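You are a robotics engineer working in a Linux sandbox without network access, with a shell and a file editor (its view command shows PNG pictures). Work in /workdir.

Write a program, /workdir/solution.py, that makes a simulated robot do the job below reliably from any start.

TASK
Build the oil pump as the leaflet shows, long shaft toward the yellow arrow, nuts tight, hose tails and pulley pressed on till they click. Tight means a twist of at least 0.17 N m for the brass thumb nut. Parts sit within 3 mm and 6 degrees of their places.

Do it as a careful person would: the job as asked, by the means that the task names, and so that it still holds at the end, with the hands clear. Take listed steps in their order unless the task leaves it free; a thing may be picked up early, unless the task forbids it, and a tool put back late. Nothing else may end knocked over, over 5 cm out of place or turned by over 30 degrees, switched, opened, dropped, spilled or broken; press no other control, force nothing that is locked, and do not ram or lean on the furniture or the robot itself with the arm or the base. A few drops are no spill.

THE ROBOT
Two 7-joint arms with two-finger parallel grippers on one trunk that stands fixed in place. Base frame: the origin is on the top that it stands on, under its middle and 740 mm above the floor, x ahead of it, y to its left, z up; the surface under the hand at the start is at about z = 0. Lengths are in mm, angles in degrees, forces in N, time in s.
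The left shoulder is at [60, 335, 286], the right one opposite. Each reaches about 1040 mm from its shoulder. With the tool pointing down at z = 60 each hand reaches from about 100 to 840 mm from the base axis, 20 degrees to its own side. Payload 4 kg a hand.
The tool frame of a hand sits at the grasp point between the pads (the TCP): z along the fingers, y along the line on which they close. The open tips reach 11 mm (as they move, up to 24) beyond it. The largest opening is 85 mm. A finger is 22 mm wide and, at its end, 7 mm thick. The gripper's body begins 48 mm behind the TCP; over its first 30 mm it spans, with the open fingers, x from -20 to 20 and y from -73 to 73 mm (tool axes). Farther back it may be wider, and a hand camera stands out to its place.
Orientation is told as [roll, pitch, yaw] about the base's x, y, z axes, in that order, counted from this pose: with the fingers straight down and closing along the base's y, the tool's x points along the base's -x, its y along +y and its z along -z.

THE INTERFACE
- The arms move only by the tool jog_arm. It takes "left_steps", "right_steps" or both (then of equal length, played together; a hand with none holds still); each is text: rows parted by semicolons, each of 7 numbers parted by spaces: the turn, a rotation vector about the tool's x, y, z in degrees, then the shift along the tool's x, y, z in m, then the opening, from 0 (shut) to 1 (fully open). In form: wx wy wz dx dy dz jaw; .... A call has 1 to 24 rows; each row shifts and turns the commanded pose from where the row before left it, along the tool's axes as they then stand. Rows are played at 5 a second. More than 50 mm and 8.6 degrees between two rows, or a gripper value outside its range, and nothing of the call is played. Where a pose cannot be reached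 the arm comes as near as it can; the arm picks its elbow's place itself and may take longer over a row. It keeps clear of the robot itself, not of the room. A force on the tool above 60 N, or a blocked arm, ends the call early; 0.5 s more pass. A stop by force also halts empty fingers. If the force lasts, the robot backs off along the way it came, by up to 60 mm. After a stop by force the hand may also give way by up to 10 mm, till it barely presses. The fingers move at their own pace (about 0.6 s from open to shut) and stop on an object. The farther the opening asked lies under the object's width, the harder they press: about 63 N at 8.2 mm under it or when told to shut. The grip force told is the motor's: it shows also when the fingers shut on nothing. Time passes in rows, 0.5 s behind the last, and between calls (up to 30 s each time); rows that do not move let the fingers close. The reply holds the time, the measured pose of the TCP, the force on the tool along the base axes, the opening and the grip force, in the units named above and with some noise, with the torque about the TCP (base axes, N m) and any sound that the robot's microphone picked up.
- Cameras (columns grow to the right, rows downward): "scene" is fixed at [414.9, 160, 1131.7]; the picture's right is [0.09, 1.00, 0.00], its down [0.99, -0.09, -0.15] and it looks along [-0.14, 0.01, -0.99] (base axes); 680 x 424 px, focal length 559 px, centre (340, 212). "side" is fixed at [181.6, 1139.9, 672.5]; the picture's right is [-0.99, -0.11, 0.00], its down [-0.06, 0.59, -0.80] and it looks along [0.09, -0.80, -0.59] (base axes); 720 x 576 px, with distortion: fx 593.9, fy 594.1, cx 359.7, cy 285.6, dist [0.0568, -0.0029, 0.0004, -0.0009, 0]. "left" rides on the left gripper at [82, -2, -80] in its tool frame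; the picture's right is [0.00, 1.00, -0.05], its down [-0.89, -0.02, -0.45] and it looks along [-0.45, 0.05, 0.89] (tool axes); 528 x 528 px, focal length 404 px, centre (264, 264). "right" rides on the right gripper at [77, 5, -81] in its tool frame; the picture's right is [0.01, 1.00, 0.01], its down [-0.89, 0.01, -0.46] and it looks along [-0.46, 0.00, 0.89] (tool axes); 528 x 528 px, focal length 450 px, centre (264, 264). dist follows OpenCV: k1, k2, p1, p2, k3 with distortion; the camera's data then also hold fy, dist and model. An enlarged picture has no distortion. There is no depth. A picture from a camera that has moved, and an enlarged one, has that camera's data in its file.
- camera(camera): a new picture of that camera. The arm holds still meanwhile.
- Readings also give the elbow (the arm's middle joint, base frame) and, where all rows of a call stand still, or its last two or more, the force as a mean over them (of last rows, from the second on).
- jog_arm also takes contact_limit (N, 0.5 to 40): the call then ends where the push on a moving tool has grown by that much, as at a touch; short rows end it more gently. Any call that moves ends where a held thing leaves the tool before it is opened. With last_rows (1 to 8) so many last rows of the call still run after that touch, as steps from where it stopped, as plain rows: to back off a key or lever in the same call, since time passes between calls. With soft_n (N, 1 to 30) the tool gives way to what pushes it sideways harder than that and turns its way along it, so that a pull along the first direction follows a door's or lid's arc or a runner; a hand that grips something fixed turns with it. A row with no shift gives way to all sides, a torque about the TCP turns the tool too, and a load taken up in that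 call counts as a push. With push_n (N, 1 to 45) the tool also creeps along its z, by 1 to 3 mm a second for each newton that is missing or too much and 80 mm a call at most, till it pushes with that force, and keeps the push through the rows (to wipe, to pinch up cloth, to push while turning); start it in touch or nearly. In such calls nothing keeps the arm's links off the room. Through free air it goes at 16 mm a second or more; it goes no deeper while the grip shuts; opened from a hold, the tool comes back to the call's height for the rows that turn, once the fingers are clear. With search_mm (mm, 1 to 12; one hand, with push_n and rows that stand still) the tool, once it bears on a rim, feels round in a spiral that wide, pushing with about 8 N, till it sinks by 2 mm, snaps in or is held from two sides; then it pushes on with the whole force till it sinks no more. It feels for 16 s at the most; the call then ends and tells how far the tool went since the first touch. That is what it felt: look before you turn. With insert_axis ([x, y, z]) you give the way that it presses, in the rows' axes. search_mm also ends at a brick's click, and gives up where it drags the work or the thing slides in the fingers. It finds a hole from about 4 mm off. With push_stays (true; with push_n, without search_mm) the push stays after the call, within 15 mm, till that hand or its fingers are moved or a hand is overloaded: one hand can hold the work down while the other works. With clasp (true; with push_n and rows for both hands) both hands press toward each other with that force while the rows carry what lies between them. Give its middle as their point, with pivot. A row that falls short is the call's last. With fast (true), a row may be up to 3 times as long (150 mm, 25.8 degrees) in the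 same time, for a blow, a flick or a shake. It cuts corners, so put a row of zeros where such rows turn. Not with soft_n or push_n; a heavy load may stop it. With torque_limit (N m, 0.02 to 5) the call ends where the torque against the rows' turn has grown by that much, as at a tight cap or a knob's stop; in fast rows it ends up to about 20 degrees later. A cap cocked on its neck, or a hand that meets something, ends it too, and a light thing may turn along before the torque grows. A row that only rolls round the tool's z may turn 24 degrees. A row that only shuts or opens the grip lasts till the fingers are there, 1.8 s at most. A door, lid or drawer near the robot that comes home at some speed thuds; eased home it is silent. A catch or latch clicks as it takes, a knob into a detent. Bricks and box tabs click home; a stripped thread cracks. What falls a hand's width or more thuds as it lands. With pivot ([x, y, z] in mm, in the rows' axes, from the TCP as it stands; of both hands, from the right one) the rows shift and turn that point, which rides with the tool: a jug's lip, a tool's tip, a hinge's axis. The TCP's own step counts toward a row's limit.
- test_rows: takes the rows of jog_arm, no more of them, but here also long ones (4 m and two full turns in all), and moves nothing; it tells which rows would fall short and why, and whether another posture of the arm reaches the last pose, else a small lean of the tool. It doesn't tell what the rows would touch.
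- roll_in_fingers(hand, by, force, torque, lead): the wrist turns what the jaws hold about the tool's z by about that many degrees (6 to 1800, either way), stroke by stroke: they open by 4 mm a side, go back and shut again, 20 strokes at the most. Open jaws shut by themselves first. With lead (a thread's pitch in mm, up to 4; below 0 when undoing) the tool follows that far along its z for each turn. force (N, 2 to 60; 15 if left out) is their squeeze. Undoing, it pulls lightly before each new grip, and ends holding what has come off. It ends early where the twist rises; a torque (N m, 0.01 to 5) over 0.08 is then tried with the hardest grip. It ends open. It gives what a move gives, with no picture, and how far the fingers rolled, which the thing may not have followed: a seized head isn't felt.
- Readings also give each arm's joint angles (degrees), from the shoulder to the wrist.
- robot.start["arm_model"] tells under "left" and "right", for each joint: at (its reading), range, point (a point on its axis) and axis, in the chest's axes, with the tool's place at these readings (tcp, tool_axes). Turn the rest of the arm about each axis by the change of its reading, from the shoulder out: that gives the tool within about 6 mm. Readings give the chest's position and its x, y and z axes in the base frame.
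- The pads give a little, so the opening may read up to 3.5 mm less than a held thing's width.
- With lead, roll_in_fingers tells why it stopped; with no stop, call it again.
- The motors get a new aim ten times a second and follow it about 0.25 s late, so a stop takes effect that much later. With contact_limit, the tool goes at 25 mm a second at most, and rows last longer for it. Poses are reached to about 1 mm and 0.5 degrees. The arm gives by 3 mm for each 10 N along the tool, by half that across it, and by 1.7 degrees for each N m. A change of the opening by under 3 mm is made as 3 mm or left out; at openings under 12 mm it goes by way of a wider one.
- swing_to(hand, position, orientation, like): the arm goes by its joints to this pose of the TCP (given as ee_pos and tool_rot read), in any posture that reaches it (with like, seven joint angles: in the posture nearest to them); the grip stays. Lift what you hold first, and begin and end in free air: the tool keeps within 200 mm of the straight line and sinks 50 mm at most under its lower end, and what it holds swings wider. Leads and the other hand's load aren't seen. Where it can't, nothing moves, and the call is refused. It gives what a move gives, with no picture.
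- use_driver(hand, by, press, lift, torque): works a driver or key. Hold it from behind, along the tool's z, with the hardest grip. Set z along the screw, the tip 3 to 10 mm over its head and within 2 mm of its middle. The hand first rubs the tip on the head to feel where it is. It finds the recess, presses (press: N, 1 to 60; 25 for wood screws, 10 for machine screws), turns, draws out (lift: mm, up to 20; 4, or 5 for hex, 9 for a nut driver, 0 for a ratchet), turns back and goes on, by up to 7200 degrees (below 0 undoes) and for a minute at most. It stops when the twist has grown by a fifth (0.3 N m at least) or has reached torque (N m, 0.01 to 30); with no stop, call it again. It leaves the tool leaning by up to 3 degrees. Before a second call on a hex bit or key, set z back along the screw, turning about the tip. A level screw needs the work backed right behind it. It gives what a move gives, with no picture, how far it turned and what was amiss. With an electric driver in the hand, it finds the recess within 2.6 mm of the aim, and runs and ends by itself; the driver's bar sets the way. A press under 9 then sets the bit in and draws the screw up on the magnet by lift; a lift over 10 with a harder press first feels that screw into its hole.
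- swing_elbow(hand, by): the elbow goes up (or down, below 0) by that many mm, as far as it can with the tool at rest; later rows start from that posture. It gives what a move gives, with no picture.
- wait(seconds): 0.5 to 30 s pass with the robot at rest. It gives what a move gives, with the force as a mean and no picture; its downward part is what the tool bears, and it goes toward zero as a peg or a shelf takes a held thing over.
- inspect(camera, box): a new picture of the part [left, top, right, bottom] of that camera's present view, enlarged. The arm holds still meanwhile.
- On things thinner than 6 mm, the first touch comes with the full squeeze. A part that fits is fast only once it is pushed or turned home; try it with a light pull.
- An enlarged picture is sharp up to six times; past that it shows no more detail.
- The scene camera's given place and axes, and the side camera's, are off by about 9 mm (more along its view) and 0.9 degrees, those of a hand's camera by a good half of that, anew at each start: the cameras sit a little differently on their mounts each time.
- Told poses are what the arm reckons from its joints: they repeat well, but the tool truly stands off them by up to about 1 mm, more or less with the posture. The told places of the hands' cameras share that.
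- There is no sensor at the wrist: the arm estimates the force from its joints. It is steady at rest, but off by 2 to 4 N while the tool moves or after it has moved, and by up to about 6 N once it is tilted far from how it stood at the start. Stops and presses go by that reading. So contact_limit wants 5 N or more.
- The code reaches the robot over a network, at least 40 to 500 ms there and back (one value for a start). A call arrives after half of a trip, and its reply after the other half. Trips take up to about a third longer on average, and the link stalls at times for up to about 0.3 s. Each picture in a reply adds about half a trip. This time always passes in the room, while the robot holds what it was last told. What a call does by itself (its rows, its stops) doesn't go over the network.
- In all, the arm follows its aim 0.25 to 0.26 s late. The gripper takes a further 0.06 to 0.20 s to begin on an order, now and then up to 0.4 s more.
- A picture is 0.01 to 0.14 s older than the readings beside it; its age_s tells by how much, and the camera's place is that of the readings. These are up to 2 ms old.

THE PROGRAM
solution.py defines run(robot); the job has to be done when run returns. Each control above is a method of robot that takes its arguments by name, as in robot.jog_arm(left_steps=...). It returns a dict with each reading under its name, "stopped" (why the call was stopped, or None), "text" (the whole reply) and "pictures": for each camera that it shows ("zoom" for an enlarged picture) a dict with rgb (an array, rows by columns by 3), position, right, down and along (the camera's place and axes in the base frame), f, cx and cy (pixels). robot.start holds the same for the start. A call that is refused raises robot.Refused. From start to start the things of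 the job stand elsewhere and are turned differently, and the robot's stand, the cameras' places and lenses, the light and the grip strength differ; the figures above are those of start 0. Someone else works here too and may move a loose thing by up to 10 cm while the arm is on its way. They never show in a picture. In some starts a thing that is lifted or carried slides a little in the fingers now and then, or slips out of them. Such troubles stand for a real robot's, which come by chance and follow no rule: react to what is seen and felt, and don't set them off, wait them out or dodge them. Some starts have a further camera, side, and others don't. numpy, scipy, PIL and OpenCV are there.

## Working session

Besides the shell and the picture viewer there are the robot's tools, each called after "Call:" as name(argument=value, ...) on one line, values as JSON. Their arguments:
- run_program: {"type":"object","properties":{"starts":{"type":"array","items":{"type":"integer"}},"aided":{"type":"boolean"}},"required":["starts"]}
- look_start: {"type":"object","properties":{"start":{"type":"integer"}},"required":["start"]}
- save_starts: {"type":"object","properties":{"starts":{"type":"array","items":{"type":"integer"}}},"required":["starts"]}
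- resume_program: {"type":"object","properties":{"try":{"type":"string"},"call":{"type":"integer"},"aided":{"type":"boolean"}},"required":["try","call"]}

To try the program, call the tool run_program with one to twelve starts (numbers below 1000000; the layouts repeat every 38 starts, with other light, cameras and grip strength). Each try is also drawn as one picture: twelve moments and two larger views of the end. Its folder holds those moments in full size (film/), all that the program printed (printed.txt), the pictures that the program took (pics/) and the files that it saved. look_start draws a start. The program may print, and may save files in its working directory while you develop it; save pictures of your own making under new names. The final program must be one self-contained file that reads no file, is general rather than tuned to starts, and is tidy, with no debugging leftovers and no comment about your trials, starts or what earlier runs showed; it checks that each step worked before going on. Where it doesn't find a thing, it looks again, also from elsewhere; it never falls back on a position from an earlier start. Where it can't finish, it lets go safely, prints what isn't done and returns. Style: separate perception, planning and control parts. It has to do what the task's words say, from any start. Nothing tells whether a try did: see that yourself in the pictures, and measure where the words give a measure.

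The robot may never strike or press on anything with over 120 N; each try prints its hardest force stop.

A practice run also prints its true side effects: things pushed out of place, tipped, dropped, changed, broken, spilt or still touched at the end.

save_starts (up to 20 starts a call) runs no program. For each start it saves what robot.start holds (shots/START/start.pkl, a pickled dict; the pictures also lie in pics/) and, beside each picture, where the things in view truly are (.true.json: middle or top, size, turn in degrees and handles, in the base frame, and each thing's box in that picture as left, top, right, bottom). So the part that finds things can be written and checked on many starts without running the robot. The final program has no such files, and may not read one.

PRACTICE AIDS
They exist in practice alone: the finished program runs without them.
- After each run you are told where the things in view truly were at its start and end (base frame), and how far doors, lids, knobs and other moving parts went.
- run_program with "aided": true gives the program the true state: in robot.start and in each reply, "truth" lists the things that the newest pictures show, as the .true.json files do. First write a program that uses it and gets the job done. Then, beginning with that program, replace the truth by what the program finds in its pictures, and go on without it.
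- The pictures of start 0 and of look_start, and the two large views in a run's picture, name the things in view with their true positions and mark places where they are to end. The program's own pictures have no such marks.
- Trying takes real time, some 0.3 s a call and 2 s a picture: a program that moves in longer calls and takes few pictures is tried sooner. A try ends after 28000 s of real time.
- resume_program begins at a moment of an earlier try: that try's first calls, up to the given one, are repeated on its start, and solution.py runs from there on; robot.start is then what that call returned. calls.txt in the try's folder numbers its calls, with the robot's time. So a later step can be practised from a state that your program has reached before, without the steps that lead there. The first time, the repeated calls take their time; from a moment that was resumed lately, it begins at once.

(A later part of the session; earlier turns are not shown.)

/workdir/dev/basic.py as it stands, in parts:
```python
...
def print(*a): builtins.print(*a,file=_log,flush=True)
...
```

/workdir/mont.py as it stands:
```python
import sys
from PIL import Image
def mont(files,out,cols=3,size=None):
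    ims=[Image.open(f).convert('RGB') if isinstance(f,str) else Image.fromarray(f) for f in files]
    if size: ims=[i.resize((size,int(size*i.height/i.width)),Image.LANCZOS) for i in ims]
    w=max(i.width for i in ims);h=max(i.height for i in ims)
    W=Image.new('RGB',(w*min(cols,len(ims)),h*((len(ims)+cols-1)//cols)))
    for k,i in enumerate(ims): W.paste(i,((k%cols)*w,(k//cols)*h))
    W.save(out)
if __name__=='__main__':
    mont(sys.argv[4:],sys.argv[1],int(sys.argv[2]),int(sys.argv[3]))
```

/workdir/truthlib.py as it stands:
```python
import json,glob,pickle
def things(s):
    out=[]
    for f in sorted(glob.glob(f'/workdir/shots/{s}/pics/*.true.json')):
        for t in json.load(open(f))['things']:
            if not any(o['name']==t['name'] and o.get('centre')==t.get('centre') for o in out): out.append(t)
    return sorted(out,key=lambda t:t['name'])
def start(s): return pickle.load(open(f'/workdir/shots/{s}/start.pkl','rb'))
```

View /workdir/v/a.png

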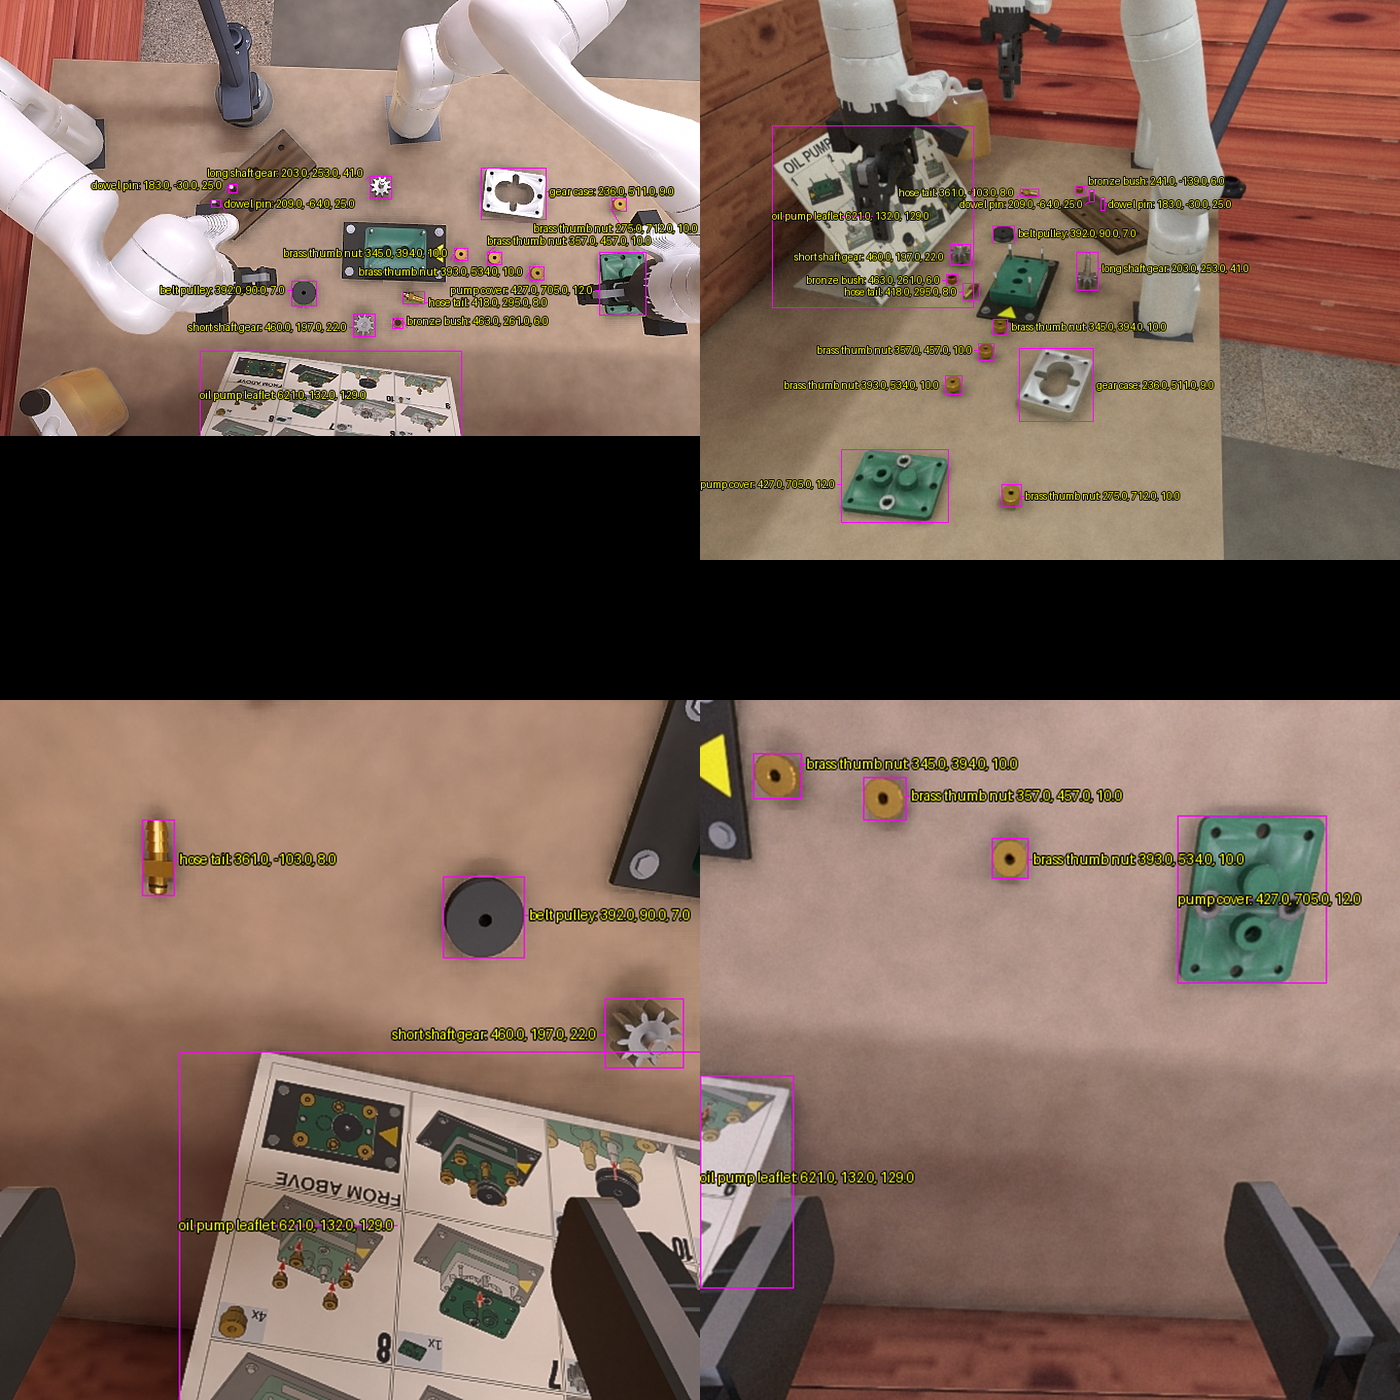

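```bash
cd /workdir && awk '/===== dowel/{f=1} /===== case/{f=0} f' runs/009_start0/log.txt | grep -v "swin" | cut -c1-330 | grep -A7 "pump \[" ; awk '/===== dowel/{f=1} /===== case/{f=0} f' runs/009_start10/log.txt | cut -c1-330 | grep -A9 "pump \[" | grep -v "jog_.* [0-9]  t"; python3 -c "
from truthlib import *
for t in things(0): print(t)
" | cut -c1-260 | tail -12
```

```text
113 #76 pump [ 0.48 -0.74  0.02] 0.68
114 #77    jog_ l 2  t 122.2 [336.1, 317.7, 82.5] [0.0, -0.4, 179.9] F [0.9, -0.3, 1.5] M [0.0, 0.14, 0.05] o 9.6 63.0 q3 4.1  
114 #77 off [-0.01  0.08  0.34 -0.23 -0.05  0.01]
116 #78    jog_ l 5 {'contact_limit': 10} t 123.8 [336.1, 317.6, 76.2] [-0.5, -0.4, 179.9] F [2.1, 2.0, -1.8] M [-0.29, 0.14, 0.0] o 9.6 62.2 q3 4.5 stopped in row 5 (left hand): the force on the tool changed by as much as was asked; the commanded pose now lies on the row's line, as far along as the tool got stopped in row 5 (le
116 #78 touch [52.05  0.07 -3.84]
126 #79    jog_ l 8 {'push_n': 20, 'search_mm': 3} t 132.0 [336.1, 315.5, 70.3] [-3.3, 0.1, -180.0] F [0.6, 0.6, -0.4] M [-0.11, 0.04, 0.05] o 9.6 62.1 q3 8.6 stopped in row 8 (left hand): it sank and bears again, or is held from two sides; the commanded pose is now the measured one the left tool went since the first touch: [-0.
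126 #79 searched [ 52.42  -0.35 -10.  ]
126 #80    jog_ l 1  t 133.0 [336.2, 315.4, 71.2] [-3.3, 0.1, -180.0] F [0.8, 0.6, 1.0] M [-0.15, 0.15, 0.01] o 17.7 0.0 q3 8.7  
--
153 #98 pump [-0.14 -0.16  0.02] 0.847
154 #99    jog_ r 2  t 161.8 [322.8, 221.9, 84.3] [0.0, 0.7, -119.6] F [0.5, 1.4, 0.6] M [-0.28, 0.04, 0.04] o 9.6 62.7 q3 -2.0  
154 #99 off [ 0.29 -0.59 -0.45  0.21  0.17 -0.36]
156 #100    jog_ r 5 {'contact_limit': 10} t 163.7 [323.2, 220.7, 78.6] [0.4, 0.5, -120.0] F [1.1, 1.8, 0.5] M [-0.24, 0.12, -0.06] o 9.6 63.0 q3 -1.7 stopped in row 5 (right hand): the force on the tool changed by as much as was asked; the commanded pose now lies on the row's line, as far along as the tool got stopped in row 5 
156 #100 touch [-52.78  -0.27  -2.38]
164 #101    jog_ r 8 {'push_n': 20, 'search_mm': 3} t 171.7 [324.1, 222.2, 72.6] [0.3, -0.2, -120.5] F [-1.0, 0.9, 2.8] M [-0.15, -0.26, 0.03] o 9.1 63.1 q3 -1.8 stopped in row 8 (right hand): it sank and bears again, or is held from two sides; the commanded pose is now the measured one the right tool went since the first touch:
164 #101 searched [-51.65  -0.67  -8.69]
165 #102    jog_ r 1  t 172.6 [324.1, 222.2, 72.4] [0.3, -0.2, -120.5] F [-1.1, 0.9, 2.3] M [-0.15, -0.26, 0.02] o 17.9 0.1 q3 -1.8  
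96 #64 pump [ 0.13 -0.14  0.03] 0.781
97 #65 off [ 0.36 -0.01 -0.44  0.15 -0.07  0.08]
99 #66    jog_ r 5 {'contact_limit': 10} t 107.1 [266.7, 299.9, 69.4] [0.1, 0.5, -105.0] F [0.2, -0.2, -0.9] M [0.14, 0.03, 0.05] o 9.7 83.7 q3 -16.3 stopped in row 5 (right hand): the force on the tool changed by as much as was asked; the commanded pose now lies on the row's line, as far along as the tool got stopped in row 5 (
99 #66 touch [51.04  0.43 -2.59]
102 #67    jog_ r 8 {'push_n': 20, 'search_mm': 3} t 109.9 [266.4, 300.2, 63.5] [0.5, 0.5, -105.1] F [0.4, -1.0, -0.3] M [0.32, -0.09, 0.16] o 9.7 83.4 q3 -15.9 stopped in row 8 (right hand): it sank and bears again, or is held from two sides; the commanded pose is now the measured one the right tool went since the first touch: 
102 #67 searched [51.26  0.39 -8.56]
105 #70 seat [52.03  0.08 -7.18] 0.839 [(array([51.47, -0.1 , -6.67]), 1), (array([-347.93,   45.84,  -26.92]), 0)]
--
119 #80 pump [-0.08 -0.09  0.01] 0.873
120 #81 off [ 0.36 -0.08 -0.98  0.13 -0.17 -0.05]
121 #82    jog_ r 5 {'contact_limit': 10} t 128.4 [271.0, 198.3, 67.5] [0.1, -0.5, -104.8] F [-1.6, -2.7, 5.0] M [0.1, 0.11, 0.18] o 9.7 83.6 q3 -17.3  
121 #82 touch [-52.23   0.17  -5.59]
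134 #83    jog_ r 8 {'push_n': 20, 'search_mm': 3} t 138.8 [270.1, 195.7, 59.3] [0.3, 2.8, -104.8] F [0.0, 2.5, -2.7] M [-0.13, 0.34, 0.01] o 9.7 84.0 q3 -16.9 stopped in row 8 (right hand): it sank and bears again, or is held from two sides; the commanded pose is now the measured one the right tool went since the first touch: [
134 #83 searched [-52.08   0.16 -13.86]
136 #86 seat [-52.04  -0.06 -10.15] 0.733 [(array([51.68, -0.1 , -6.7 ]), 1), (array([-53.68,  -0.08, -12.77]), 3)]
{'name': 'brass thumb nut', 'centre': [357.0, 457.0, 10.0], 'size': [24.0, 24.0, 20.0], 'yaw': -18.0, 'tilt': 0, 'foot_top_z': [0.0, 20.0], 'box': [123, 58, 155, 90]}
{'name': 'bronze bush', 'centre': [463.0, 261.0, 6.0], 'size': [19.0, 19.0, 13.0], 'yaw': 67.0, 'tilt': 0, 'foot_top_z': [0.0, 13.0]}
{'name': 'bronze bush', 'centre': [241.0, -139.0, 6.0], 'size': [19.0, 19.0, 13.0], 'yaw': 43.0, 'tilt': 0, 'foot_top_z': [0.0, 13.0]}
{'name': 'dowel pin', 'centre': [183.0, -30.0, 25.0], 'size': [10.0, 10.0, 40.0], 'yaw': -155.0, 'tilt': 0, 'foot_top_z': [5.0, 45.0]}
{'name': 'dowel pin', 'centre': [209.0, -64.0, 25.0], 'size': [10.0, 10.0, 40.0], 'yaw': 145.0, 'tilt': 0, 'foot_top_z': [5.0, 45.0]}
{'name': 'gear case', 'centre': [236.0, 511.0, 9.0], 'size': [116.0, 86.0, 19.0], 'yaw': 77.0, 'tilt': 0, 'foot_top_z': [0.0, 19.0], 'handles': [[209.0, 540.0, 9.0]]}
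{'name': 'hose tail', 'centre': [361.0, -103.0, 8.0], 'size': [16.0, 19.0, 40.0], 'yaw': 176.0, 'tilt': 96, 'foot_top_z': [-3.0, 18.0]}
{'name': 'hose tail', 'centre': [418.0, 295.0, 8.0], 'size': [16.0, 19.0, 40.0], 'yaw': 66.0, 'tilt': 96, 'foot_top_z': [-3.0, 18.0]}
{'name': 'long shaft gear', 'centre': [203.0, 253.0, 41.0], 'size': [41.0, 39.0, 82.0], 'yaw': -104.0, 'tilt': 0, 'foot_top_z': [0.0, 82.0]}
{'name': 'oil pump leaflet', 'centre': [621.0, 132.0, 129.0], 'size': [408.0, 187.0, 258.0], 'yaw': -102.0, 'tilt': 0, 'foot_top_z': [0.0, 257.0], 'box': [0, 283, 70, 443]}
{'name': 'pump cover', 'centre': [427.0, 705.0, 12.0], 'size': [116.0, 86.0, 25.0], 'yaw': 178.0, 'tilt': 0, 'foot_top_z': [0.0, 24.0], 'box': [360, 87, 472, 213]}
{'name': 'short shaft gear', 'centre': [460.0, 197.0, 22.0], 'size': [41.0, 39.0, 44.0], 'yaw': 170.0, 'tilt': 0, 'foot_top_z': [0.0, 43.0]}
```

```bash
cd /workdir && ls runs/003_start0/pics | grep png | tr '\n' ' '; ls v | tr '\n' ' '; grep -n "seat \[" runs/009_start0/log.txt | cut -c1-300 | head -6; grep "search_mm" runs/009_start*/log.txt | cut -c250-800
```

```text
000_left.png 000_right.png 000_scene.png 000_side.png 002_right.png 003_zoom.png 004_zoom.png 005_zoom.png 006_zoom.png 008_right.png 010_zoom.png 011_zoom.png 012_zoom.png 013_zoom.png 014_zoom.png 016_right.png 017_zoom.png 020_left.png 021_zoom.png 023_left.png 024_zoom.png 025_zoom.png 026_zoom.png a.png b.png s_006_start24.png s_006_start3.png s_006_start34.png scenes0.png scenes1.png scenes2.png scenes3.png 47:74 #47 seat [ 18.08  -0.01 -12.41] 0.676 [(array([ 19.01,   0.54, -12.86]), 0), (array([-438.24,   41.95,  -32.94]), 0)]
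71:99 #66 seat [-17.97   0.   -13.26] 0.629 [(array([ 18.02,   0.23, -12.88]), 0), (array([-18.29,   1.24, -12.88]), 0)]
93:128 #82 seat [52.   -0.   -9.42] 0.126 [(array([-332.23,  116.08,  -26.93]), 0), (array([50.9 , -0.14, -7.91]), 3)]
121:167 #104 seat [-51.98   0.02 -11.75] 0.601 [(array([-50.73,  -0.14,  -6.18]), 5), (array([51.52, -0.32, -8.3 ]), 3)]
146:203 #123 seat [0.03 0.08 0.16] 0.362 [(array([0.53, 0.95, 2.03]), 0)]
169:234 #141 seat [ 18.     0.03 -11.06] 0.794 [(array([ 18.08,   0.67, -11.32]), 0)]
from two sides; the commanded pose is now the measured one the left tool went since the first touch: [-0.2, -2.1, -4.6] | stopped in row 8 (left hand): it sank and bears again, or is held from two sides; the commanded pose is now the measured one
eld from two sides; the commanded pose is now the measured one the right tool went since the first touch: [0.9, 1.7, -5.8] | stopped in row 8 (right hand): it sank and bears again, or is held from two sides; the commanded pose is now the measured one
 from two sides; the commanded pose is now the measured one the left tool went since the first touch: [-1.0, 0.1, -30.0] | stopped in row 8 (left hand): it sank and bears again, or is held from two sides; the commanded pose is now the measured one
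rom two sides; the commanded pose is now the measured one the left tool went since the first touch: [0.2, 0.4, -2.7] | stopped in row 8 (left hand): it sank and bears again, or is held from two sides; the commanded pose is now the measured one
eld from two sides; the commanded pose is now the measured one the right tool went since the first touch: [-0.4, -0.1, -6.2] | stopped in row 8 (right hand): it sank and bears again, or is held from two sides; the commanded pose is now the measured one
ld from two sides; the commanded pose is now the measured one the right tool went since the first touch: [-0.8, -2.5, -8.4] | stopped in row 8 (right hand): it sank and bears again, or is held from two sides; the commanded pose is now the measured one
```

```bash
cd /workdir && python3 mont.py v/a.png 3 500 runs/003_start0/pics/00{3,4,5,6}_zoom.png runs/003_start0/pics/01{0,1,2,3,4}_zoom.png
```

```text
(no output)
```

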